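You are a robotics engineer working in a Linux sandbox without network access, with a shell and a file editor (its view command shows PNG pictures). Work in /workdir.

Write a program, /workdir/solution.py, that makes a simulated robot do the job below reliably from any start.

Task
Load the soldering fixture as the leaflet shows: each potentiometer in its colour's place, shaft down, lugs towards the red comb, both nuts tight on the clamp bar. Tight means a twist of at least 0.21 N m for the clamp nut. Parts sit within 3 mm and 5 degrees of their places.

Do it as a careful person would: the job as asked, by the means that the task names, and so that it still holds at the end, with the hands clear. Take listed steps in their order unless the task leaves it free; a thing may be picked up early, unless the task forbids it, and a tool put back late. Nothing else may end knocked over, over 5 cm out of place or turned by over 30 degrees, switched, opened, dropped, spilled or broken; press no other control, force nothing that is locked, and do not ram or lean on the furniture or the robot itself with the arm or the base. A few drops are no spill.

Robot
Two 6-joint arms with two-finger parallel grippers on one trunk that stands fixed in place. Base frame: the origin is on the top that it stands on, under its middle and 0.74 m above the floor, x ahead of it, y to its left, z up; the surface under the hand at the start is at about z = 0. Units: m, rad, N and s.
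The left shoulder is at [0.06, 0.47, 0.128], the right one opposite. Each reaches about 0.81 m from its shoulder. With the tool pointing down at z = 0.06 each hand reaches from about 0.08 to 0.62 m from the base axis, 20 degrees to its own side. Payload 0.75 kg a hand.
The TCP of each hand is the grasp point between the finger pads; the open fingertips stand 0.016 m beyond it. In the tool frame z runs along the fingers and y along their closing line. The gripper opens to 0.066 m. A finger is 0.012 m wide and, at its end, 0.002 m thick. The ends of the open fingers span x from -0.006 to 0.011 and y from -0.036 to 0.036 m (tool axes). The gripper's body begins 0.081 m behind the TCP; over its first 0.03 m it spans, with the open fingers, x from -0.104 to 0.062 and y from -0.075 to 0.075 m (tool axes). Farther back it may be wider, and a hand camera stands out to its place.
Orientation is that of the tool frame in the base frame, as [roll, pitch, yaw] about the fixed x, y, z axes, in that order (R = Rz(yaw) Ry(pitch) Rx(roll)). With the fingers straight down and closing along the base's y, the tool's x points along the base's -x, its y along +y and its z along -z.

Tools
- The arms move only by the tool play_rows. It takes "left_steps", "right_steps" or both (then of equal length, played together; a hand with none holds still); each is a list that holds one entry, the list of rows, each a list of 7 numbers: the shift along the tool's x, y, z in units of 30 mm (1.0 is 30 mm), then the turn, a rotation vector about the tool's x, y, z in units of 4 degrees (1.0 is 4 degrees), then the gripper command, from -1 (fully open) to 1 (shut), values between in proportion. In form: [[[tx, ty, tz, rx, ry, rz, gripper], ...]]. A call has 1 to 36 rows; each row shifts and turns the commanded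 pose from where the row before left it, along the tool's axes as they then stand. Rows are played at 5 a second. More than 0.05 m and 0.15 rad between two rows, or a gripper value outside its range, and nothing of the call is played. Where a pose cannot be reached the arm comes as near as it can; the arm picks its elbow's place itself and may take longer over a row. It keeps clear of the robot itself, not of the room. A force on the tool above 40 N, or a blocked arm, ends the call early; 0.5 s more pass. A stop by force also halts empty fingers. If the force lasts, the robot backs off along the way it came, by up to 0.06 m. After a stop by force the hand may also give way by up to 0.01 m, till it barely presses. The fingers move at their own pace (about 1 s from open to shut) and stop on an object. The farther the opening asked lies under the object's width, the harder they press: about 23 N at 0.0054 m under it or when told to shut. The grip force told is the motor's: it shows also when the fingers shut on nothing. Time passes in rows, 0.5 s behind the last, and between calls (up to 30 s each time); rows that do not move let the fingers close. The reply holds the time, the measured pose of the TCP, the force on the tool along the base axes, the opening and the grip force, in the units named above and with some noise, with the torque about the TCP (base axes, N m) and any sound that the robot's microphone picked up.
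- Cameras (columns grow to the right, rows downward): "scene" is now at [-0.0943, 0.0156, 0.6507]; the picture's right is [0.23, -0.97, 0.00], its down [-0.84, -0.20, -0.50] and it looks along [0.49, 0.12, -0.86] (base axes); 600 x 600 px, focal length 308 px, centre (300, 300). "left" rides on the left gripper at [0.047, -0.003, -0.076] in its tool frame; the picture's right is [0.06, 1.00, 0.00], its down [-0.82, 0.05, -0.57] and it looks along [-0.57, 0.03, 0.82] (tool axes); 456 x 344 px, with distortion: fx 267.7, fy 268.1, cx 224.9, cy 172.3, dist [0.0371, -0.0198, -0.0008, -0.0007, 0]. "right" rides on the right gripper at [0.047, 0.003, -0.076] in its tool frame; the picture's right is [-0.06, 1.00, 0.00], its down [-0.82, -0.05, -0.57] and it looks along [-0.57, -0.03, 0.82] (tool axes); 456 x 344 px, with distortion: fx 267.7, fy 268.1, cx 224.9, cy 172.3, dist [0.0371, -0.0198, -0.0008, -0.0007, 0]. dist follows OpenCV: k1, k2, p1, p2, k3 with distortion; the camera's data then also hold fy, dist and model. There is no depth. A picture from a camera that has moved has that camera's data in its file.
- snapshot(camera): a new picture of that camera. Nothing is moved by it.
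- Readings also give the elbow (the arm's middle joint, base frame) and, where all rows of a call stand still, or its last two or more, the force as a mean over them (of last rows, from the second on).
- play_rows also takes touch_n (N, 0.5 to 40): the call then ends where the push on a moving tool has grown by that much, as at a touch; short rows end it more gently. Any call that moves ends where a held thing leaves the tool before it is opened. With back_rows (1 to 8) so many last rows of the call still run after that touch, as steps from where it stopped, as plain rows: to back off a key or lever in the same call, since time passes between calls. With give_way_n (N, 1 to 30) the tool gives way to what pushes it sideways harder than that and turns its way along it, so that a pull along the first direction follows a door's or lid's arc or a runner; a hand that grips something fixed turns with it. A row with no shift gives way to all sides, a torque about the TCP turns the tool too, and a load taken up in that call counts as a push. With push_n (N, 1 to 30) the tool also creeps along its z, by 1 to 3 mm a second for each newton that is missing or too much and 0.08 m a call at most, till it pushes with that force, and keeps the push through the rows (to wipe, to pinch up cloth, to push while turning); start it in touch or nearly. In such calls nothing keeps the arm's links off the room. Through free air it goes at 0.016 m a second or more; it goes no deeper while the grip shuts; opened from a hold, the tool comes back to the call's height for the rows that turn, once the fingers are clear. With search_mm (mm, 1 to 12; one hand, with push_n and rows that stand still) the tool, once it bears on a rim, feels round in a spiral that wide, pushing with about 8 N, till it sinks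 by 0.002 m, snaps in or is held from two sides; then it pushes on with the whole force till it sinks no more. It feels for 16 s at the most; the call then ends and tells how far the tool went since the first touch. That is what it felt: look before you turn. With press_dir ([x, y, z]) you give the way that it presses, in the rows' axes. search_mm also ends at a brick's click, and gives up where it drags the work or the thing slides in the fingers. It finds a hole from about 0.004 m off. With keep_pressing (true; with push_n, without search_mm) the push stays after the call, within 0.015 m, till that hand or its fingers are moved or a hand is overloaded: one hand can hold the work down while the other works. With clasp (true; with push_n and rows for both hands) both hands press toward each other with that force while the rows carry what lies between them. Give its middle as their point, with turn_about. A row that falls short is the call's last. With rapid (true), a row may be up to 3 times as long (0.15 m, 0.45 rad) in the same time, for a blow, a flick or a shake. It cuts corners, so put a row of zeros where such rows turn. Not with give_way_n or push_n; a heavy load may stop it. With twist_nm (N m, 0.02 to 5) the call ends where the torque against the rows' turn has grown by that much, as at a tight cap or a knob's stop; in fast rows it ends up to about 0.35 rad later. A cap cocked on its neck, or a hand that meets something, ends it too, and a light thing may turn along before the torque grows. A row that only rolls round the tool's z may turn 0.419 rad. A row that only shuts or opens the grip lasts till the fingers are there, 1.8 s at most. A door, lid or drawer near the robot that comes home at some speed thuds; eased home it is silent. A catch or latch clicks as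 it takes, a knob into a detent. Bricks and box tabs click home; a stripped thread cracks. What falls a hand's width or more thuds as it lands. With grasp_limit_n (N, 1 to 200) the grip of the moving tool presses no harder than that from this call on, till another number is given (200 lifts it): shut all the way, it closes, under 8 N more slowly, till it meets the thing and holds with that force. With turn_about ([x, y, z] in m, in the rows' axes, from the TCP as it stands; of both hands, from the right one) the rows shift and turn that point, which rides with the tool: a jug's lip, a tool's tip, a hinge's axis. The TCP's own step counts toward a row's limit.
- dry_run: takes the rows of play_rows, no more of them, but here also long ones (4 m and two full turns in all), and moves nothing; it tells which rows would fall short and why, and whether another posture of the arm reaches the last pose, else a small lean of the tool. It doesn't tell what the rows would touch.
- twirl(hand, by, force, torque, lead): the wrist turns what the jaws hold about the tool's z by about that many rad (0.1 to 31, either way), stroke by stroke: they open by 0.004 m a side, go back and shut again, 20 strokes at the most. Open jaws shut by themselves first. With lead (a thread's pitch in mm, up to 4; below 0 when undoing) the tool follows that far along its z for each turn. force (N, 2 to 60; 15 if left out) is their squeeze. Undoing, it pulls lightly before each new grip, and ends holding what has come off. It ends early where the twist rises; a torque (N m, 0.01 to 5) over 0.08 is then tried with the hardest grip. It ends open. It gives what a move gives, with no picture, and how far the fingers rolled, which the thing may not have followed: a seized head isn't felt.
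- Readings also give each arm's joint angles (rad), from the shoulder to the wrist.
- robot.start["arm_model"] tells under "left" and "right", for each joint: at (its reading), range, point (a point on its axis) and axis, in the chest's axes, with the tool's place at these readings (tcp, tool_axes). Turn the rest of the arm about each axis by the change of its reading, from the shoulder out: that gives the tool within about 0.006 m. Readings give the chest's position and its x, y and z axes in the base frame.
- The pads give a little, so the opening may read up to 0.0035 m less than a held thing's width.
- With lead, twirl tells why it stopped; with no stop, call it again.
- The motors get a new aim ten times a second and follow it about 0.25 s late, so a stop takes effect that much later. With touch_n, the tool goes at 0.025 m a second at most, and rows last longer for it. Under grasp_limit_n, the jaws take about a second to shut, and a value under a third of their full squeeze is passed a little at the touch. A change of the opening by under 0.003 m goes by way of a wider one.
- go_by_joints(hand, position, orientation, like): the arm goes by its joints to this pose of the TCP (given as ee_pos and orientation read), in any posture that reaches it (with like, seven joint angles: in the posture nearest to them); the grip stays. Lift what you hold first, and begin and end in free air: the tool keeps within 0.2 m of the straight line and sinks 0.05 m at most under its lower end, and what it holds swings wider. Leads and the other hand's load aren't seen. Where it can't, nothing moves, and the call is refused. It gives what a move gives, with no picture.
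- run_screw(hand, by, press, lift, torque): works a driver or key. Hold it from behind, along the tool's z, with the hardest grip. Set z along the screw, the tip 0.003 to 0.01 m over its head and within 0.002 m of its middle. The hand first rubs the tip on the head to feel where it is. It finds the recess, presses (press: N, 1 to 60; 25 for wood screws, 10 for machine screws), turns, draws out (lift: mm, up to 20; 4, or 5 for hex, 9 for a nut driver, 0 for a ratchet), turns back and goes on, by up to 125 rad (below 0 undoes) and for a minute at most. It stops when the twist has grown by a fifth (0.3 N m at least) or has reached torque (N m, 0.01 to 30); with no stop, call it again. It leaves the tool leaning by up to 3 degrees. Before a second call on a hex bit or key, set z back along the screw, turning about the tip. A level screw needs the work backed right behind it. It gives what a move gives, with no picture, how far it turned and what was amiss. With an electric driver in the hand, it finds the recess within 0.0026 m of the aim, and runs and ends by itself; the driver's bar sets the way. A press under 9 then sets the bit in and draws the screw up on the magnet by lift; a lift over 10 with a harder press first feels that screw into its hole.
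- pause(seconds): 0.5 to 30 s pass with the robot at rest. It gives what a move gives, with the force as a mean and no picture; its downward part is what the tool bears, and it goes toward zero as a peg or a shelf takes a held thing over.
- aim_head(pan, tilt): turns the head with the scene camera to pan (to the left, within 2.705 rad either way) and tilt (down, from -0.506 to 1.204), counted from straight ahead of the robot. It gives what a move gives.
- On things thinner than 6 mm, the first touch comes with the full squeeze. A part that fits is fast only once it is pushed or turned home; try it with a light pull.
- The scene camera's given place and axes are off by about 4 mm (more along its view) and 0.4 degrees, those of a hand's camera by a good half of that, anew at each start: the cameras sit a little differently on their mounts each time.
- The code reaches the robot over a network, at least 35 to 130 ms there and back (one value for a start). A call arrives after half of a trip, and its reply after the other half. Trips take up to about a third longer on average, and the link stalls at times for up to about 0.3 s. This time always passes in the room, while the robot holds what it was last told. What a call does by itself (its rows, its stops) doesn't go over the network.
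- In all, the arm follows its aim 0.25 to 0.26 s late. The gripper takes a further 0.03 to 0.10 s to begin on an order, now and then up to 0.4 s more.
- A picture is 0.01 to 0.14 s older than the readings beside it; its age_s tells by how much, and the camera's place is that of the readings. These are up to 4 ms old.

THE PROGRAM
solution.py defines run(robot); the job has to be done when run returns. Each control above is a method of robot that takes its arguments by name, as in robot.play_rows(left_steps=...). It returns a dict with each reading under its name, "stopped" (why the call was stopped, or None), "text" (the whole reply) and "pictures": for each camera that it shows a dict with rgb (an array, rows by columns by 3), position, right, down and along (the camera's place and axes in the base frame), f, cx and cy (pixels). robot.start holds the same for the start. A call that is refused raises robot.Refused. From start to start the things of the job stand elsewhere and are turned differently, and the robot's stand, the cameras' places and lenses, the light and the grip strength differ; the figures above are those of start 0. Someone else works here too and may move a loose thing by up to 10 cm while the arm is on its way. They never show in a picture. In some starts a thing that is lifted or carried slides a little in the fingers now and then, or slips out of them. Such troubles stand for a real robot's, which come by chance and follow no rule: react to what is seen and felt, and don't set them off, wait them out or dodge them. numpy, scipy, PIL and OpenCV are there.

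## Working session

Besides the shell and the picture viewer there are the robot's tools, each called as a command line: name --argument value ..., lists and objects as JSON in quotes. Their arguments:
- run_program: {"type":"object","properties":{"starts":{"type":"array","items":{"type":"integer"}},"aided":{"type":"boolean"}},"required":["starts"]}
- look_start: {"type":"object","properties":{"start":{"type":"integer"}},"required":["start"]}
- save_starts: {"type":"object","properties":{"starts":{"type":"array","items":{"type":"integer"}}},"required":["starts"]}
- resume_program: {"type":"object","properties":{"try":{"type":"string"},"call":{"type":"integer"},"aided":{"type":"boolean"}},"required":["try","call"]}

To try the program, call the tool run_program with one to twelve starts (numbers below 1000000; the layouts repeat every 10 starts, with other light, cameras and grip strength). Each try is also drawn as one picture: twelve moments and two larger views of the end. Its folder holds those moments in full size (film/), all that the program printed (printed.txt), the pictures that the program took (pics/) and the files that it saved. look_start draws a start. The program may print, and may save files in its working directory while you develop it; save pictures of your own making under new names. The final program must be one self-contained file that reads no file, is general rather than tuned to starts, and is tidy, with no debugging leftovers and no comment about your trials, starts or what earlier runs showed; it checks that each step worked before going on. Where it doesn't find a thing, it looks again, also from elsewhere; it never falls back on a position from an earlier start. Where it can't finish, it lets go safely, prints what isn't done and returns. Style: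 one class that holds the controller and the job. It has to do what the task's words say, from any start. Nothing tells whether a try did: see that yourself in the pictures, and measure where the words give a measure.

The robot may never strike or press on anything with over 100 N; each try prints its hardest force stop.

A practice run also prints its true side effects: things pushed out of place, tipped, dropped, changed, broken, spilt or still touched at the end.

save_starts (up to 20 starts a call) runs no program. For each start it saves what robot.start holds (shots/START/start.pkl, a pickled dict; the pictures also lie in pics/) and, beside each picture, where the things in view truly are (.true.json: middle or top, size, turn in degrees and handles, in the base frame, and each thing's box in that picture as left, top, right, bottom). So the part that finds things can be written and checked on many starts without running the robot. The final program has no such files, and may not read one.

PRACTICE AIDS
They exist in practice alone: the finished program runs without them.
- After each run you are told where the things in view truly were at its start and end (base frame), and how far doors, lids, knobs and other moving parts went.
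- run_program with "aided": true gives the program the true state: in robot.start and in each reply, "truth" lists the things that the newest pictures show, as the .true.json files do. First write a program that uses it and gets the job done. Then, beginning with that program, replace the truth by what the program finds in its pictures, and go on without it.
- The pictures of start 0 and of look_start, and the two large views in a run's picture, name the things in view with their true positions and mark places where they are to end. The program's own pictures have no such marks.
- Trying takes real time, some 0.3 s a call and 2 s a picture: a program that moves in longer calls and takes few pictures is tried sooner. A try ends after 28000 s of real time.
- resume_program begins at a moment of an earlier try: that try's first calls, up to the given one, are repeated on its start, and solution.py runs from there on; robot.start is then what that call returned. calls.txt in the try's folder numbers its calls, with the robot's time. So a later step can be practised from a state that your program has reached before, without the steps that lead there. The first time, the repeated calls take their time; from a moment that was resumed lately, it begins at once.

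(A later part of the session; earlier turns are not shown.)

```bash
cd /workdir && cat src/60_job.py && cat dev.py && cat nutx.py && cat build.py && cat full.py && cat turns.py
```

```text
    # ------------------------------------------------------------------ the job

    @staticmethod
    def steps():
        """The leaflet's steps: the part, what it sits on and how, the height at which it enters, the tool's most lean."""
        def step(label, kind, base, place, rise, yaws=(0,), lean=30):
            seats = [frame(np.multiply(place, MM), (0, 0, yaw * DEG)) for yaw in yaws]
            return SimpleNamespace(label=label, kind=kind, base=base, seats=seats, rise=rise * MM, lean=lean,
                                   part=None, seat=None, turned=0, done=False)
        clamp_seat, stud = NEST_TOP + POT_TOP - SHAFT, STUD_TOP - PLATE_TOP
        nut_seat = clamp_seat + CLAMP_TOP
        listed = [step("the nest bar", "nest", "plate", (0, 0, PLATE_TOP), stud),
                  step("the comb", "comb", "plate", (0, PIN_Y, PLATE_TOP), PIN_TOP - PLATE_TOP, (0, 180))]
        listed += [step(f"the {colour} potentiometer for place {k + 1}", colour, "nest", (x, 0, NEST_TOP - SHAFT), SHAFT, lean=50)
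                   for colour in COLOURS for k, x in enumerate(PLACES_X) if PLACE_COLOURS[k] == colour]
        listed.append(step("the clamp bar", "clamp", "nest", (0, 0, clamp_seat), stud - clamp_seat, (0, 180)))
        left, right = (step(f"the {side} nut", "nut", "nest", (-s * STUD_X, 0, nut_seat), stud - nut_seat, range(0, 360, 90), 0)
                       for side, s in SIDE.items())
        return listed + [left, right] + [SimpleNamespace(label=f"tightening {nut.label}", kind="twist", nut=nut, done=False)
                                         for nut in (right, left, right)]

    def open_step(self):
        return next((step for step in self.todo if not step.done), None)

    def find_fixture(self):
        """Finds the fixture and all about it, if need be with the arms out of the way and the head turned."""
        start = self.note(self.robot.start)
        for hand in SIDE:
            self.fit_fingers(self.make_view(hand, start["pictures"][hand]))
        view = self.make_view("scene", start["pictures"]["scene"])
        gazes = [(0.25, 0.85), (-0.15, 1.05), (0.65, 1.05), (0.25, 1.05)]
        while not self.find_block(view, "plate"):
            if not gazes:
                raise RuntimeError("the fixture's plate is not in sight")
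            self.park_both()
            pan, tilt = gazes.pop()
            self.note(self.robot.aim_head(pan=pan, tilt=tilt))
            view = self.view("scene")
        self.put("plate", "plate", self.pose("plate"), [0] * 6)
        self.find_leaflet(view)
        self.find_block(view, "rack")
        self.park_both()
        self.survey()

    def loose(self, *kinds):
        return [name for name in self.named(*kinds) if not self.things[name].seated]

    def tries(self, name):
        """How often a part has been gone for where it lies."""
        return sum(np.linalg.norm(place - self.pose(name)[:2, 3]) < 0.03 for place in self.tried)

    def choose(self, kind):
        """The loose part of a kind to take next: one that lies on the fixture, else one little tried and near."""
        if not self.loose(kind):
            self.seek(kind)
        name = min(self.loose(kind), key=lambda name: (self.tries(name) - 2 * self.on_fixture(name),
                                                       np.linalg.norm((self.pose(name) - self.tool("left"))[:2, 3])))
        self.tried.append(self.pose(name)[:2, 3])
        return name

    def fetch(self, step):
        """Takes up a part for a step, by way of the table if it must be turned over or handed across."""
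        name = None
        for _ in range(10):
            if name not in self.things:
                name = self.choose(step.kind)
            if name in self.unexamined():
                self.examine(name)
            if move := self.plan(name, step):
                self.pick(move.hand, name, move.grasp)
                if move.spot is None:
                    return name, move.seat
                self.put_down(name, move.spot)
            elif not (other := self.blocker(name, step)):
                self.grab(name)
            elif other in self.unexamined():
                self.examine(other)
            elif self.things[other].kind == step.kind and not self.tries(other):
                name = other
            else:
                self.move_aside(other)
        raise RuntimeError(f"{step.label} does not come to hand")

    def adopt(self, step):
        """Takes a loose part that a close look shows to sit on this step's seat as loaded."""
        for name in self.loose(step.kind):
            if name in self.things and self.on_fixture(name):
                self.examine(name)
                for seat in step.seats:
                    if self.sits(name, step, seat):
                        self.note_seated(name, step, seat)
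                        return True
        return False

    def load(self, step):
        """Does one step, or what is left of it."""
        if step.kind == "nut" and step.part:
            self.visit_nut(step)
        elif step.kind == "nut" or not self.adopt(step):
            name, seat = self.fetch(step)
            self.insert(name, step, seat)
            if step.kind == "nut":
                self.start_nut(name, step)
                self.grip("left", self.wide(name))
            else:
                self.seat(name, step, seat)
        if step.kind == "nut":
            self.run_down(step)
        step.done = True

    def inspect(self, *kinds):
        """Looks along the fixture from close by; returns the steps of these kinds whose parts do not sit right."""
        steps = [step for step in self.todo if step.kind in kinds]
        for step in steps:
            self.note_seated(step.part, step, step.seat)
        self.park("right")
        best = Counter()
        for x in (-95, 0, 95):
            self.face("left", apply(self.pose("plate"), (x * MM, 0, 0.04)), 0.16, (0, -30, 30, -60), skip=list(self.things))
            best |= self.look([self.view("left")])
        return [step for step in steps if best[step.part] < self.MATCH or not self.sits(step.part, step, step.seat)]

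    def on_fixture(self, name):
        x, y, _ = apply(inverse(self.pose("plate")) @ self.pose(name), self.shapes[self.things[name].kind].cloud).T / MM
        return np.any((np.abs(x) < 158) & (-76 < y) & (y < 22))

    def clear_fixture(self, step):
        """Takes loose parts that have come to lie on the fixture, and that this step has no use for, to the table."""
        for name in self.loose(*set(WIDTH) - {step.kind}):
            if name in self.things and self.on_fixture(name):
                self.move_aside(name)

    def free_hand(self, hand):
        """After a trouble: opens an empty hand, sets down what a hand still holds, and lifts it clear."""
        arm, name = self.arms[hand], self.load_of(hand)
        if name and arm.opening < 5 * MM:
            self.forget(name)
        elif name:
            self.set_aside(name)
        if arm.grip > 0.99:
            self.grip(hand, max(arm.opening + 0.008, 0.025))
        if (low := 0.11 - self.tool(hand)[2, 3]) > 0:
            self.lift(hand, low)

    def recover(self):
        """Frees both hands and looks over the bench anew."""
        self.note(self.robot.pause(seconds=1))
        for hand in SIDE:
            self.free_hand(hand)
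        self.park_both()
        self.survey()

    def advance(self):
        """Does the next thing that is open."""
        step = self.open_step()
        if self.uncalibrated:
            self.calibrate(self.uncalibrated[0])
            self.uncalibrated.pop(0)
        elif step.kind == "twist":
            self.tighten(step.nut)
            step.done = True
        elif step.kind == "clamp" and (wrong := self.inspect(*COLOURS)):
            for step in wrong:
                self.unseat(step)
            raise RuntimeError(f"{step.label} does not sit right")
        else:
            self.clear_fixture(step)
            self.load(step)

    def work(self):
        """The whole job. A trouble is met by freeing the hands, looking again and going on from what is found."""
        troubles, upset = defaultdict(list), False
        self.find_fixture()
        while self.open_step() and len(self.setbacks) < 10:
            try:
                if upset:
                    self.recover()
                upset = False
                self.advance()
            except (RuntimeError, self.robot.Refused) as trouble:
                print("trouble:", trouble)
                troubles[sum(step.done for step in self.todo)].append(self.goal)
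                upset = True
            self.setbacks = troubles[sum(step.done for step in self.todo)]
        if not self.open_step():
            for step in self.inspect("clamp", "nut"):
                step.done = False

    def finish(self):
        """Leaves the hands empty and clear, and tells what is not done."""
        for action, hand in product((self.free_hand, self.park), ("right", "left")):
            try:
                action(hand)
            except (RuntimeError, self.robot.Refused) as trouble:
                print("trouble:", trouble)
        undone = dict.fromkeys(step.label for step in self.todo if not step.done)
        print("Not done: " + ", ".join(undone) if undone else "The fixture is loaded and both nuts are tight.")


def run(robot):
    loader = FixtureLoader(robot)
    try:
        loader.work()
    except (RuntimeError, robot.Refused) as trouble:
        print("trouble:", trouble)
    loader.finish()

# ---------------------------------------------------------------- development only
import pickle, time, os, traceback, functools
np.set_printoptions(precision=2, suppress=True, linewidth=200)
class Recorder:
    def __init__(self, robot, start=None, calls=0):
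        self._r = robot; self.log = []; self.start = start or robot.start; self.Refused = robot.Refused; self.calls = calls; self.t = 0; self.last = robot.start
    def __getattr__(self, name):
        f = getattr(self._r, name)
        def call(**k):
            self.calls += 1
            try: r = f(**k)
            except self.Refused as e:
                self.log.append((name, k, {'refused': str(e)})); print('REFUSED', name, e); raise
            self.t = r.get('t', self.t)
            if 't' in r: self.last = r
            if r.get('stopped') or name == 'twirl' or 'sound' in r.get('text', '') or 'heard' in r.get('text', ''):
                print('   !!', name, [l for l in r['text'].splitlines() if not l.startswith(('left_', 'right_', 'chest', 'head', 'left joints', 'right joints'))])
            self.log.append((name, k, r)); return r
        return call
    def save(self):
        pickle.dump((self.start, self.log), open('log.pkl', 'wb'))
def overlay(L, view, sc=2):
    im = cv2.resize((255*(view.rgb.clip(0,255)/255)**0.7).astype(np.uint8)[...,::-1], None, fx=sc, fy=sc, interpolation=cv2.INTER_CUBIC)
    for e in L.edges:
        if e.view is view:
            for i, p in enumerate(e.pixel):
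                ok = e.trust[i] > 0.2 and abs(e.miss[i]) < e.rough[i]
                cv2.circle(im, tuple(np.int32(((p+.5)*sc-.5)*16).tolist()), 12, (0,255,0) if ok else (0,0,255), -1, cv2.LINE_AA, 4)
    return im
def mm(T): 
    t = twist_of(T); return ' '.join(f'{v:.2f}' for v in np.r_[t[:3]*1e3, t[3:]/DEG])
class Dev(FixtureLoader):
    fits = 0
    def say(self, *a): print(f'[{self.robot.calls} {self.robot.t:.0f}s]', *a, flush=True)
    def view(self, camera):
        v = super().view(camera); v.call = self.robot.calls; return v
    def fit(self, views, names, *s):
        before = {h: self.tool(h) for h in SIDE}; loc = {n: self.local_pose(n) for n in names if self.things[n].hand}
        m = super().fit(views, names, *s); self.fits += 1
        cams = [v.camera for v in views]
        self.say('  fit', self.fits, cams, {k: round(float(x), 2) for k, x in m.items()},
                 *[f'd{h[0]} {mm(inverse(before[h]) @ self.tool(h))}' for h in SIDE if h in cams],
                 *[f'| in hand {mm(inverse(p) @ self.local_pose(n))}' for n, p in loc.items() if 'finger' not in n])
        for v in views: cv2.imwrite(f'f{self.fits:03d}_{v.camera}.jpg', overlay(self, v), [cv2.IMWRITE_JPEG_QUALITY, 88])
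        return m
    def glide(self, hand, path, touching=False):
        super().glide(hand, path, touching)
        self.say('  glide', hand[0], len(path), 'touch' if touching else '', 'dq', (self.arms[hand].q - path[-1])*1e3, 'miss mm', ((self.tool(hand) - self.tool(hand, path[-1]))[:3, 3])*1e3, 'F', self.robot.last[hand + '_wrist_force'])
    def settle(self, hand, key, goal, tolerance):
        r = super().settle(hand, key, goal, tolerance); self.say(' settled', mm(inverse(goal) @ self.tool(hand) @ key)); return r
    def line(self, hand, pose, pace=0.012, touching=False):
        super().line(hand, pose, pace, touching); n = self.load_of(hand)
        if touching and n: self.say(' touched', n, mm(inverse(pose @ self.local_pose(n)) @ self.pose(n)), 'z', round(self.pose(n)[2, 3]*1e3, 1), 'push', self.arms[hand].push)
    def release(self, name, pose):
        self.say('release', name, mm(inverse(pose) @ self.pose(name))); super().release(name, pose)
    def grip(self, hand, opening):
        super().grip(hand, opening); self.say('  grip', hand, opening, self.arms[hand].opening, self.robot.last[hand + '_grip_force'])
    def plan(self, name, step, skip=()):
        t = time.time(); m = super().plan(name, step, skip)
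        if m is None or skip: self.say('plan', name, skip, bool(m), round(time.time() - t, 1)); return m
        self.say('plan', name, mm(self.pose(name)), m.hand, 'grasp', mm(m.grasp.pose), 'seat' if m.spot is None else 'spot ' + mm(m.spot), round(time.time() - t, 1)); return m
    def route(self, hand, goal, margin, scatter):
        t = time.time(); r = super().route(hand, goal, margin, scatter)
        self.say('  route', hand, margin, r and len(r), self.tool(hand, goal)[:3, 3]*1e3, goal, round(time.time() - t, 1)); return r
    def checkpoint(self, tag):
        d = {k: v for k, v in self.__dict__.items() if k not in ('robot', 'shapes', 'surface', 'edges')}
        pickle.dump((self.robot.start, self.robot.calls, d), open(f'cp_{self.robot.calls}.pkl', 'wb')); self.say('CHECKPOINT', tag, self.robot.calls)
    def advance(self):
        self.checkpoint('advance %d' % sum(s.done for s in self.todo)); self.robot.save(); super().advance()
    def recover(self):
        self.checkpoint('recover'); self.robot.save(); super().recover()
    def find_fixture(self):
        if 'plate' not in self.things: super().find_fixture()
    def blocker(self, name, step):
        r = super().blocker(name, step); self.say('BLOCKER', name, r); return r
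    def catch_thread(self):
        r = super().catch_thread(); self.say('CATCH', r); return r
    def feel_stroke(self):
        n = len(self.robot.log); r = super().feel_stroke()
        self.say('STROKE', r, ' '.join('%.2f/%.1f' % (x['left_wrist_torque'][2], x['left_opening']*1e3) for _, _, x in self.robot.log[n:])); return r
    def sits(self, name, step, seat):
        r = super().sits(name, step, seat); self.say('SITS', name, r, mm(inverse(self.pose(step.base) @ seat) @ self.pose(name))); return r
    def survey(self):
        super().survey(); self.say('SURVEY', {n: (self.pose(n)[:3, 3]*1e3).round().tolist() for n, t in self.things.items() if not t.seated})
    def identify(self, views, name):
        r = super().identify(views, name); self.say('identify', name, r, mm(self.pose(name))); return r
def revive(robot, path):
    start, calls, d = pickle.load(open(path, 'rb')); R = Recorder(robot, start, calls); L = Dev(R); L.__dict__.update(d); return L
def run(robot):
    import sys, contextlib
    with open('out.txt', 'w') as f, contextlib.redirect_stdout(f):
        L = revive(robot, RESUME(robot) if callable(RESUME) else RESUME) if RESUME else Dev(Recorder(robot))
        try: experiment(L)
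        except Exception: print(traceback.format_exc())
        L.robot.save()
    print(''.join(l[:110].rstrip() + '\n' for l in open('out.txt') if l.startswith(('trouble', 'Not done', 'The fix', 'Traceback', 'REFUSED', 'FAULT')))[-700:])
RESUME=lambda robot: '/workdir/runs/026_start31/cp_%d.pkl'%(583 if robot.start['t']>900 else 406)
def truth(L,tag):
    r=L.robot.snapshot(camera='scene');r2=L.robot.snapshot(camera='left')
    L.say('TRUTH',tag,{(t['name'],tuple(t['centre']),t['yaw'],t.get('tilt'),tuple(t['foot_top_z'])) for t in r.get('truth',[])+r2.get('truth',[]) if 'clamp' in t['name']})
def fine(L,step,strokes,limit):
    arm=L.arms['left']
    for _ in range(strokes):
        L.grip_nut(step);seen=[];stop=False
        for angle in np.arange(arm.aim[5]+0.22,2.5,0.22):
            L.roll('left',angle);seen.append('%.2f/%.1f'%(arm.twist,arm.opening*1e3))
            if arm.twist>limit: stop=True;break
        L.say('FINE',step.label,' '.join(seen));L.grip('left',L.wide(step.part));truth(L,'stroke')
        L.note_nut(step.part,step,max(L.nut_height(step)-0.0008,0 if 'clamp' in L.things and L.things['clamp'].seated else -.01))
        if stop: break
    L.lift('left',.028)
def experiment(L):
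    left,right=[s for s in L.todo if s.kind=='nut']
    if L.things['clamp'].seated:
        truth(L,'begin');L.visit_nut(left)
        for _ in range(4):
            L.line('left',L.round_nut(left,.006));L.roll('left',2.5);L.line('left',L.round_nut(left,.001),.005)
            L.settle('left',np.eye(4),L.round_nut(left),[.7,.7,1.2,1,1,10]);L.shut_on('left','nut');L.roll('left',-2.5);L.grip('left',L.wide(left.part))
            L.note_nut(left.part,left,L.nut_height(left)+.0008)
        L.lift('left',.028);truth(L,'undone')
        L.visit_nut(right);fine(L,right,6,.42)
        L.visit_nut(left);fine(L,left,10,.6)
        L.visit_nut(right);fine(L,right,2,.6)
    else:
        L.load(left);truth(L,'run down');L.visit_nut(left);fine(L,left,8,.42)
import sys,glob
s=''.join(open(f).read() for f in sorted(glob.glob('/workdir/src/[0-9]*.py')))
for f in sys.argv[1:]: s+='\n'+open(f).read()
compile(s,'s','exec');open('/workdir/solution.py','w').write(s)
RESUME=None
def experiment(L):
    print('wall',time.strftime('%X'))
    try: L.work()
    except (RuntimeError, L.robot.Refused) as e: print('trouble:',e)
    L.finish();print('wall',time.strftime('%X'))
import sys,pickle,numpy as np,glob
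for run in sys.argv[1:]:
    start,log=pickle.load(open(f'runs/{run}/log.pkl','rb'));prev=None;tot={};first={}
    for n,k,r in log:
        if 'left_joint angles' not in r: continue
        q=-r['left_joint angles'][6];p=np.array(r['left_ee_pos']);o=r['left_opening']
        if prev is not None and n=='play_rows' and 'left_steps' in k:
            rows=np.array(k['left_steps'][0])
            if np.all(rows[:,6]>0.99) and .022<o<.031 and np.abs(rows[:,:3]).max()<1e-3 and np.abs(rows[:,5]).max()>0.5 and p[2]<0.11:
                side='L' if p[1]>0.15 else 'R';tot.setdefault(side,[]).append((q-prev,r['left_wrist_torque'][2],o))
        prev=q
    out=run
    for s,v in sorted(tot.items()):
        v=np.array(v);c=np.cumsum(v[:,0]);out+=f'  {s}: first {v[0,0]:.2f} total {c[-1]:.2f} at>.25 {c[np.argmax((v[:,1]>.25)&(abs(v[:,0])<1))]:.2f}'
    print(out)
```

```bash
cd /workdir && cat src/00_head.py src/30_motion.py src/35_plan.py
```

```text
"""Load the soldering fixture: nest bar, comb, eight potentiometers, clamp bar and two nuts.

The arms' readings are too coarse for these fits, so one Kalman state holds the arms' calibration,
the cameras' mounts and the pose of every part, and each picture refines it by matching the parts'
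outlines. The joints are driven against their friction to the angles that this state asks for.
"""
from collections import Counter, defaultdict
from contextlib import suppress
from functools import lru_cache
from itertools import islice, product, takewhile
from types import SimpleNamespace

import cv2
import numpy as np
from scipy.sparse.csgraph import dijkstra
from scipy.spatial import ConvexHull
from scipy.spatial.transform import Rotation

MM = 0.001
DEG = np.pi / 180
SIDE = {"left": 1, "right": -1}
UPPER_ARM, ELBOW_OFFSET, FOREARM, WRIST_TO_TCP = 0.3, 0.05955, 0.3, 0.1997
FULL_OPENING = 0.066
GAMMA = 1.6  # an edge lies true in about linear light, where the cameras blur it
LIFTING_REACH, LOWERING_REACH = 0.51, 0.56  # from the shoulder, with the heavy nest bar

# Fixture frame, in mm: origin on the table midway between the studs, x along the bars, -y to the comb.
PLATE_TOP, STUD_X, STUD_TOP = 12, 142, 67
PIN_X, PIN_Y, PIN_TOP = 124, -65.4, 24
NEST_TOP, SHAFT, POT_TOP, CLAMP_TOP = 22, 20, 32, 14
BODY = np.array([0, 0, 26 * MM])  # the middle of a potentiometer's body, from the end of its shaft
PLACES_X = (np.arange(8) - 3.5) * 31
PLACE_COLOURS = ("green", "green", "blue", "green", "blue", "blue", "green", "blue")
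BENCH_X, BENCH_Y = (-460, 450), (-400, 290)
COLOURS = ("green", "blue")
BARS = ("nest", "comb", "clamp")
ENDS = (-1, 1)
WIDTH = {"nest": 28, "comb": 14, "clamp": 14, "nut": 29.4, "green": 16, "blue": 16}
KNURL, PITCH = 0.6 * MM, 1 * MM


def frame(position=(0, 0, 0), turn=(0, 0, 0)):
    pose = np.eye(4)
    pose[:3, :3] = cv2.Rodrigues(np.asarray(turn, float))[0]
    pose[:3, 3] = position
    return pose


def shift(x=0.0, y=0.0, z=0.0):
    return frame((x, y, z))


def spin(x=0.0, y=0.0, z=0.0):
    return frame(turn=(x, y, z))


def inverse(pose):
    back = np.eye(4)
    back[:3, :3] = pose[:3, :3].T
    back[:3, 3] = -pose[:3, 3] @ pose[:3, :3]
    return back


def apply(pose, points):
    return np.asarray(points) @ pose[:3, :3].T + pose[:3, 3]


def turn_of(pose):
    return Rotation.from_matrix(pose[:3, :3]).as_rotvec()


def yaw_of(pose):
    return np.arctan2(pose[1, 0] - pose[0, 1], pose[0, 0] + pose[1, 1])


def lean_of(pose):
    """How far a tool pose is from pointing straight down."""
    return np.arccos(np.clip(-pose[2, 2], -1, 1))


def twist_of(pose):
    return np.r_[pose[:3, 3], turn_of(pose)]


def in_units(spread):
    """Three lengths in mm and three angles in degrees, in m and rad."""
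    return np.multiply(spread, [MM] * 3 + [DEG] * 3)


def ramp(rows):
    """Shares of a move, row by row, with a gentle start and end."""
    count = np.arange(int(np.ceil(rows)) + (2 if rows > 1 else 0) or 1)
    steps = np.minimum(np.minimum(count, count[::-1]) + 1, 3)
    return np.cumsum(steps) / steps.sum()


def wrap(angle):
    return (angle + np.pi) % (2 * np.pi) - np.pi


def unit(vectors):
    return vectors / np.maximum(np.linalg.norm(vectors, axis=-1, keepdims=True), 1e-12)


def adjoint(pose):
    """Maps a small shift and turn in the pose's own axes to a twist about the outer origin."""
    matrix = np.zeros((6, 6))
    matrix[:3, :3] = matrix[3:, 3:] = pose[:3, :3]
    matrix[:3, 3:] = np.cross(pose[:3, 3], pose[:3, :3].T).T
    return matrix


def tool_down(position, heading, lean=0.0):
    """Tool pose with the camera looking towards `heading` and the fingers leaning that way."""
    return frame(position, (0, 0, heading)) @ spin(y=np.pi - lean)


    # ------------------------------------------------------------------ moving

    def note(self, reply):
        """Takes in a reply's readings; the fine TCP position sharpens the coarsely rounded angles."""
        for hand, arm in self.arms.items():
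            q = arm.signs * np.array(reply[hand + "_joint angles"])[arm.joints]
            read, tcp, twists = self.read_pose(reply, hand), self.links(hand, q)[-1], self.joint_twists(hand, q)
            rows = np.vstack([12 * (twists[:3] + np.cross(twists[3:].T, tcp[:3, 3]).T), twists[3:], np.eye(6)])
            misses = np.r_[12 * (read - tcp)[:3, 3], turn_of(read @ inverse(tcp)), np.zeros(6)]
            arm.q = q + np.linalg.lstsq(rows, misses, rcond=None)[0]
            arm.opening, arm.push = reply[hand + "_opening"], reply[hand + "_wrist_force"][2]
            arm.twist = reply[hand + "_wrist_torque"][2]
        return reply

    def play(self, hand, aims):
        """Commands these joint angles, one set a row; a row that would be too long is split. False if rows fell short."""
        arm = self.arms[hand]
        rows, ends, whole = [], [], True
        for aim in aims:
            start = ends[-1] if ends else arm.aim
            step = inverse(self.links(hand, start)[-1]) @ self.links(hand, aim)[-1]
            parts = int(max(np.linalg.norm(step[:3, 3]) / 0.046, np.linalg.norm(turn_of(step)) / 0.14)) + 1
            if np.array_equal(aim[:5], start[:5]):
                parts = int(abs(aim[5] - start[5]) / 0.4) + 1
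            for part in range(1, parts + 1):
                before = ends[-1] if ends else arm.aim
                ends.append(start + (aim - start) * part / parts)
                step = inverse(self.links(hand, before)[-1]) @ self.links(hand, ends[-1])[-1]
                rows.append(np.r_[step[:3, 3] / 0.03, turn_of(step) / (4 * DEG), arm.grip].round(9).tolist())
        for first in range(0, len(rows), 36):
            reply = self.note(self.robot.play_rows(**{hand + "_steps": [rows[first:first + 36]]}))
            arm.aim = ends[first:first + 36][-1]
            if reply["stopped"] or "out of reach" in reply["text"]:
                self.guess_aim(hand)
                whole = False
            if reply["stopped"]:
                raise RuntimeError(f"the {hand} arm stopped: {reply['stopped']}")
        return whole

    def guess_aim(self, hand):
        """Notes that the arm's aim is known only roughly, as after a stop."""
        arm = self.arms[hand]
        arm.aim = arm.q - (self.lag(hand, arm.q, True) + self.lag(hand, arm.q, False)) / 2
        arm.aim_known = False

    def regain_aim(self, hand):
        """Gives the arm an aim that is known exactly, about where it is; for free air."""
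        arm = self.arms[hand]
        self.guess_aim(hand)
        pose = self.links(hand, arm.aim)[-1]
        readings = np.zeros(7)
        readings[arm.joints] = arm.signs * arm.aim
        self.note(self.robot.go_by_joints(hand=hand, position=pose[:3, 3].tolist(), like=readings.tolist(),
                                          orientation=Rotation.from_matrix(pose[:3, :3]).as_euler("xyz").tolist()))
        arm.aim_known = True

    def lag(self, hand, q, rising):
        """How far each joint comes to rest off its aim, by the way that it came; the shoulder's grows with its load."""
        _, shoulder, elbow, _, wrist, tcp = self.links(hand, np.r_[0, q[1:]])
        lever = np.dot((0.3, 0.45, 0.25), [link[0, 3] - shoulder[0, 3] for link in (elbow, wrist, tcp)])
        sag = np.eye(6)[1] * max(lever, 0.08)
        weight = np.array([0, 0.008, 0.014, 0, 0, 0]) * (self.load_of(hand) == "nest")
        return self.arms[hand].learnt + weight + np.where(rising, self.RISING_LAG + 0.015 * sag, self.FALLING_LAG + 0.108 * sag)

    def slack(self, hand):
        """How far each joint's aim has to go before the joint turns back."""
        return self.lag(hand, self.arms[hand].q, False) - self.lag(hand, self.arms[hand].q, True)

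    def glide(self, hand, path, touching=False):
        """Drives the joints along a path of one set of angles a row, and learns their lag unless they may touch."""
        arm = self.arms[hand]
        q, aim, rising, slack = arm.q, arm.aim, arm.rising, self.slack(hand)
        aims, moved = [], np.zeros(6, bool)
        for goal in path:
            moving = np.abs(goal - q) > np.where((goal > q) == rising, 1e-4, 0.05 * slack)
            turning = moving & ((goal > q) != rising)
            rising = rising ^ turning
            if turning.any():
                aim = np.where(turning, q - self.lag(hand, q, rising), aim)
                aims.append(aim)
            q = np.where(moving, goal, q)
            aim = np.where(moving, q - self.lag(hand, q, rising), aim)
            aims.append(aim)
            moved |= moving
        arm.rising = rising
        whole = self.play(hand, aims)
        if not touching and np.linalg.norm((self.tool(hand) - self.tool(hand, q))[:3, 3]) > 0.022:
            raise RuntimeError(f"the {hand} hand did not get where it was sent")
        if whole and not touching and arm.push < self.TOUCH:
            surprise = moved * (arm.q - arm.aim - self.lag(hand, arm.q, rising))
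            arm.learnt = arm.learnt + 0.5 * np.clip(surprise, -0.02, 0.02)

    def line(self, hand, pose, pace=0.012, touching=False):
        """Moves the tool straight to a pose nearby."""
        start = self.tool(hand)
        step, turn = (pose - start)[:3, 3], turn_of(inverse(start) @ pose)
        rows = max(np.linalg.norm(step), 0.15 * np.linalg.norm(turn)) / pace
        path = [self.joints_for(hand, shift(*share * step) @ start @ frame(turn=share * turn)) for share in ramp(rows)]
        if any(q is None for q in path):
            raise RuntimeError(f"the {hand} hand cannot reach along a line")
        self.glide(hand, path, touching)

    def lift(self, hand, height):
        """Raises the arm's aim straight up, wherever it lies, as far as the arm reaches and its links stay clear."""
        arm, room = self.arms[hand], self.room(hand)
        start, least = self.links(hand, arm.aim)[-1], min(self.gaps(hand, arm.aim, room, arm.opening)[0], 6 * MM) - 2 * MM
        aims = (self.solve(hand, shift(z=share * height) @ start) for share in ramp(height / 0.01))
        self.play(hand, takewhile(lambda aim: aim is not None and self.gaps(hand, aim, room, arm.opening)[0] > least, aims))

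    def roll(self, hand, angle):
        """Rolls the wrist briskly to this angle of its joint."""
        arm = self.arms[hand]
        arm.rising = np.r_[arm.rising[:5], angle > arm.aim[5]]
        self.play(hand, [np.r_[arm.aim[:5], angle]])

    def grip(self, hand, opening):
        """Opens the fingers so far, or shuts them for an opening of zero."""
        arm = self.arms[hand]
        arm.grip = 1 - 2 * opening / FULL_OPENING
        self.play(hand, [arm.aim])

    def rates(self, hand, key):
        """How each joint moves a frame that rides on the tool, in that frame's axes."""
        to_key = inverse(self.tool(hand) @ key) @ self.footing(hand)
        return adjoint(to_key) @ self.joint_twists(hand, self.arms[hand].q + self.value(hand)[:6])

    def correction(self, hand, key, goal, tolerance):
        """Joint steps that bring a frame on the tool to a goal. A joint stays if moving it would blur more than
        it mends, as after a turn back."""
        arm, slack, scale = self.arms[hand], self.slack(hand), in_units(tolerance)
        rows = self.rates(hand, key) / scale[:, None]
        wanted = twist_of(inverse(self.tool(hand) @ key) @ goal) / scale
        options = []
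        for used in map(np.array, product((False, True), repeat=6)):
            step = np.zeros(6)
            step[used] = np.linalg.lstsq(rows[:, used], wanted, rcond=None)[0]
            blur = used * np.where((step > 0) == arm.rising, 8e-4, 1.2e-3 + 0.06 * slack)
            options.append((np.sum((wanted - rows @ step) ** 2) + np.sum((rows * blur) ** 2) + used.any(), step))
        return min(options, key=lambda option: option[0])[1]

    def settle(self, hand, key, goal, tolerance):
        """Nudges the joints till a frame on the tool is about at a goal. Returns how far off it stays."""
        for count in range(10):
            step, miss = self.correction(hand, key, goal, tolerance), np.linalg.norm((self.tool(hand) @ key - goal)[:3, 3])
            if not step.any() or self.arms[hand].push > 2 * self.TOUCH or miss < (count - 3) * 0.9 * MM or count == 9:
                return miss
            self.glide(hand, [self.arms[hand].q + step])

    # ------------------------------------------------------------------ keeping clear

    def reach(self, hand, pose):
        """Joint angles for this tool pose, or None if there are none that work well."""
        q = self.joints_for(hand, pose)
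        return q if q is not None and np.all((self.POSTURES[:, 0] < q) & (q < self.POSTURES[:, 1])) else None

    def radius(self, hand, pose):
        return np.linalg.norm((pose[:3, 3] - self.arms[hand].shoulder)[:2])

    def whim(self, pose):
        """A cost for tool poses like those of this step's setbacks, and a random one, so that another way gets tried."""
        alike = sum(np.linalg.norm((pose - other)[:2, 3]) < 0.04 and np.sum(pose[:3, :3] * other[:3, :3]) > 2.87
                    for other in self.setbacks)
        return 2 * alike + self.random.random() * min(len(self.setbacks), 4)

    def load_of(self, hand):
        return next((name for name, thing in self.things.items() if thing.hand == hand), None)

    def scenery(self):
        """(pose, bulk) of the walls, of what stands along them, and of the leaflet with the space behind it."""
        bench, leaflet = (self.pose(name) if name in self.things else shift(z=-2) for name in ("plate", "leaflet"))
        return [(bench, self.WALLS_BULK), (bench, self.CLUTTER_BULK), (leaflet, self.LEAFLET_BULK)]

    def room(self, hand, skip=()):
        """What this arm must not meet: the walls alone, and everything."""
        scenery = self.scenery()
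        return merged(scenery[:1]), merged(scenery + self.bodies([hand, self.load_of(hand), "leaflet", *skip]))

    def gaps(self, hand, q, room, opening, load=None):
        """How clear the arm's links and the hand with its load are of the room, and how high the hand is."""
        upper_arm, forearm, gripper = self.arm_bodies(hand, q, opening)
        carried = [gripper] + ([(gripper[0] @ self.local_pose(load), self.shapes[self.things[load].kind])] if load else [])
        foot, spread = (*self.arms[hand].shoulder[:2], 0.022), (opening - 0.04) / 2
        shy = np.linalg.norm(apply(gripper[0], self.KEEP_OFF[:, :3]) - foot, axis=1) - self.KEEP_OFF[:, 3] - max(spread, 0)
        return np.array([min(distance(*upper_arm, room[0]), distance(*forearm, room[1]), *shy),
                         min(distance(*body, room[1]) for body in carried),
                         min(apply(pose, body.cloud)[:, 2].min() for pose, body in carried)])

    def rows_between(self, hand, start, goal):
        """How many rows a move by the joints takes."""
        step = inverse(self.links(hand, start)[-1]) @ self.links(hand, goal)[-1]
        return max(np.linalg.norm(step[:3, 3]) / 0.04, np.linalg.norm(turn_of(step)) / 0.125, np.abs(goal - start).max() / 0.135)

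    def waypoints(self, hand, start, goal, scatter):
        """Places to pass through: above both ends, farther in and out, in the open between them, and scattered about these."""
        found = []
        for q, out, up in product((start, goal), (0, 0.05, 0.12, -0.06, -0.14), (0.025, 0.07, 0.15)):
            found.append(self.reach(hand, shift(out * np.cos(q[0]), out * np.sin(q[0]), up) @ self.tool(hand, q)))
        for share, radius, height in product((0, 0.5, 1), (0.3, 0.42), (0.15, 0.27)):
            base = start[0] + share * (goal[0] - start[0])
            place = (*self.arms[hand].shoulder[:2] + radius * np.array([np.cos(base), np.sin(base)]), height)
            if (q := self.reach(hand, tool_down(place, base))) is not None:
                found += [np.r_[q[:5], roll] for roll in {0: [start[5]], 1: [goal[5]]}.get(share, [start[5], goal[5]])]
        farthest = max(LIFTING_REACH, self.radius(hand, self.tool(hand, goal)) + MM) if self.load_of(hand) == "nest" else np.inf
        found = [q for q in found if q is not None]
        if scatter:
            found += [np.clip(q + scatter * self.random.normal(size=6), *self.POSTURES.T) for q in found + [start, goal] * 8]
        return [q for q in found if self.radius(hand, self.tool(hand, q)) < farthest]

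    def route(self, hand, goal, margin, scatter):
        """The quickest chain of joint moves to a goal that keeps a margin (less near its ends), or None."""
        start, opening, room, load = self.arms[hand].q, self.arms[hand].opening, self.room(hand), self.load_of(hand)
        ends = [(self.tool(hand, q)[:3, 3], self.gaps(hand, q, room, opening, load)) for q in (start, goal)]

        def clear(q):
            place = self.tool(hand, q)[:3, 3]
            need = np.min([gaps - MM + 12 * margin * np.linalg.norm(place - end) * np.array([0.3, 1, 3]) for end, gaps in ends]
                          + [(margin, margin, 0.036 + margin)], axis=0)
            return np.all(self.gaps(hand, q, room, opening, load) >= need)

        def passable(a, b):
            count = int(self.rows_between(hand, a, b) * 2.5) + 3
            shares = sorted((np.arange(count) + 0.5) / count, key=lambda share: share * count * 0.618 % 1)
            return all(clear(a + (b - a) * share) for share in [0.03, 0.97, *shares])

        if passable(start, goal):
            return [start, goal]
        nodes = [start, goal, *filter(clear, self.waypoints(hand, start, goal, scatter))]
        costs = np.array([[self.rows_between(hand, a, b) + 3 for b in nodes] for a in nodes])
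        costs[0, 1], passed = np.inf, set()
        while (before := dijkstra(costs, indices=0, return_predecessors=True)[1])[1] >= 0:
            chain = [1]
            while chain[0]:
                chain.insert(0, before[chain[0]])
            for edge in set(zip(chain, chain[1:])) - passed:
                if not passable(nodes[edge[0]], nodes[edge[1]]):
                    costs[edge] = costs[edge[::-1]] = np.inf
                    break
                passed.add(edge)
            else:
                return [nodes[index] for index in chain]
        return None

    def travel(self, hand, pose, opening=None):
        """Brings the tool to a pose by a clear way; an empty hand may narrow before that or widen after it."""
        arm, self.goal = self.arms[hand], pose
        if not arm.aim_known:
            self.regain_aim(hand)
        if opening and opening < arm.opening - 1.5 * MM:
            self.grip(hand, opening)
        goal = self.joints_for(hand, pose)
        chains = (self.route(hand, goal, margin * MM, scatter) for margin, scatter in ((18, 0), (9, 0.06), (4, 0.1), (4, 0.2)))
        if goal is None or not (chain := next(filter(None, chains), None)):
            raise RuntimeError(f"the {hand} arm has no clear way")
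        care = 1.6 if self.load_of(hand) == "nest" else 1
        self.glide(hand, [a + (b - a) * share for a, b in zip(chain, chain[1:])
                          for share in ramp(max(care * self.rows_between(hand, a, b), 1.1))])
        if opening and opening > arm.opening + 1.5 * MM:
            self.grip(hand, opening)

    def park(self, hand):
        """Takes an arm to its side, out of the other's way and the head's view."""
        pose = tool_down((0.33, 0.42 * SIDE[hand], 0.28), 0)
        if np.abs(twist_of(inverse(self.tool(hand)) @ pose) / in_units([40, 40, 40, 20, 20, 20])).max() > 1:
            self.travel(hand, pose)

    def park_both(self):
        for hand in ("right", "left"):
            self.park(hand)
```

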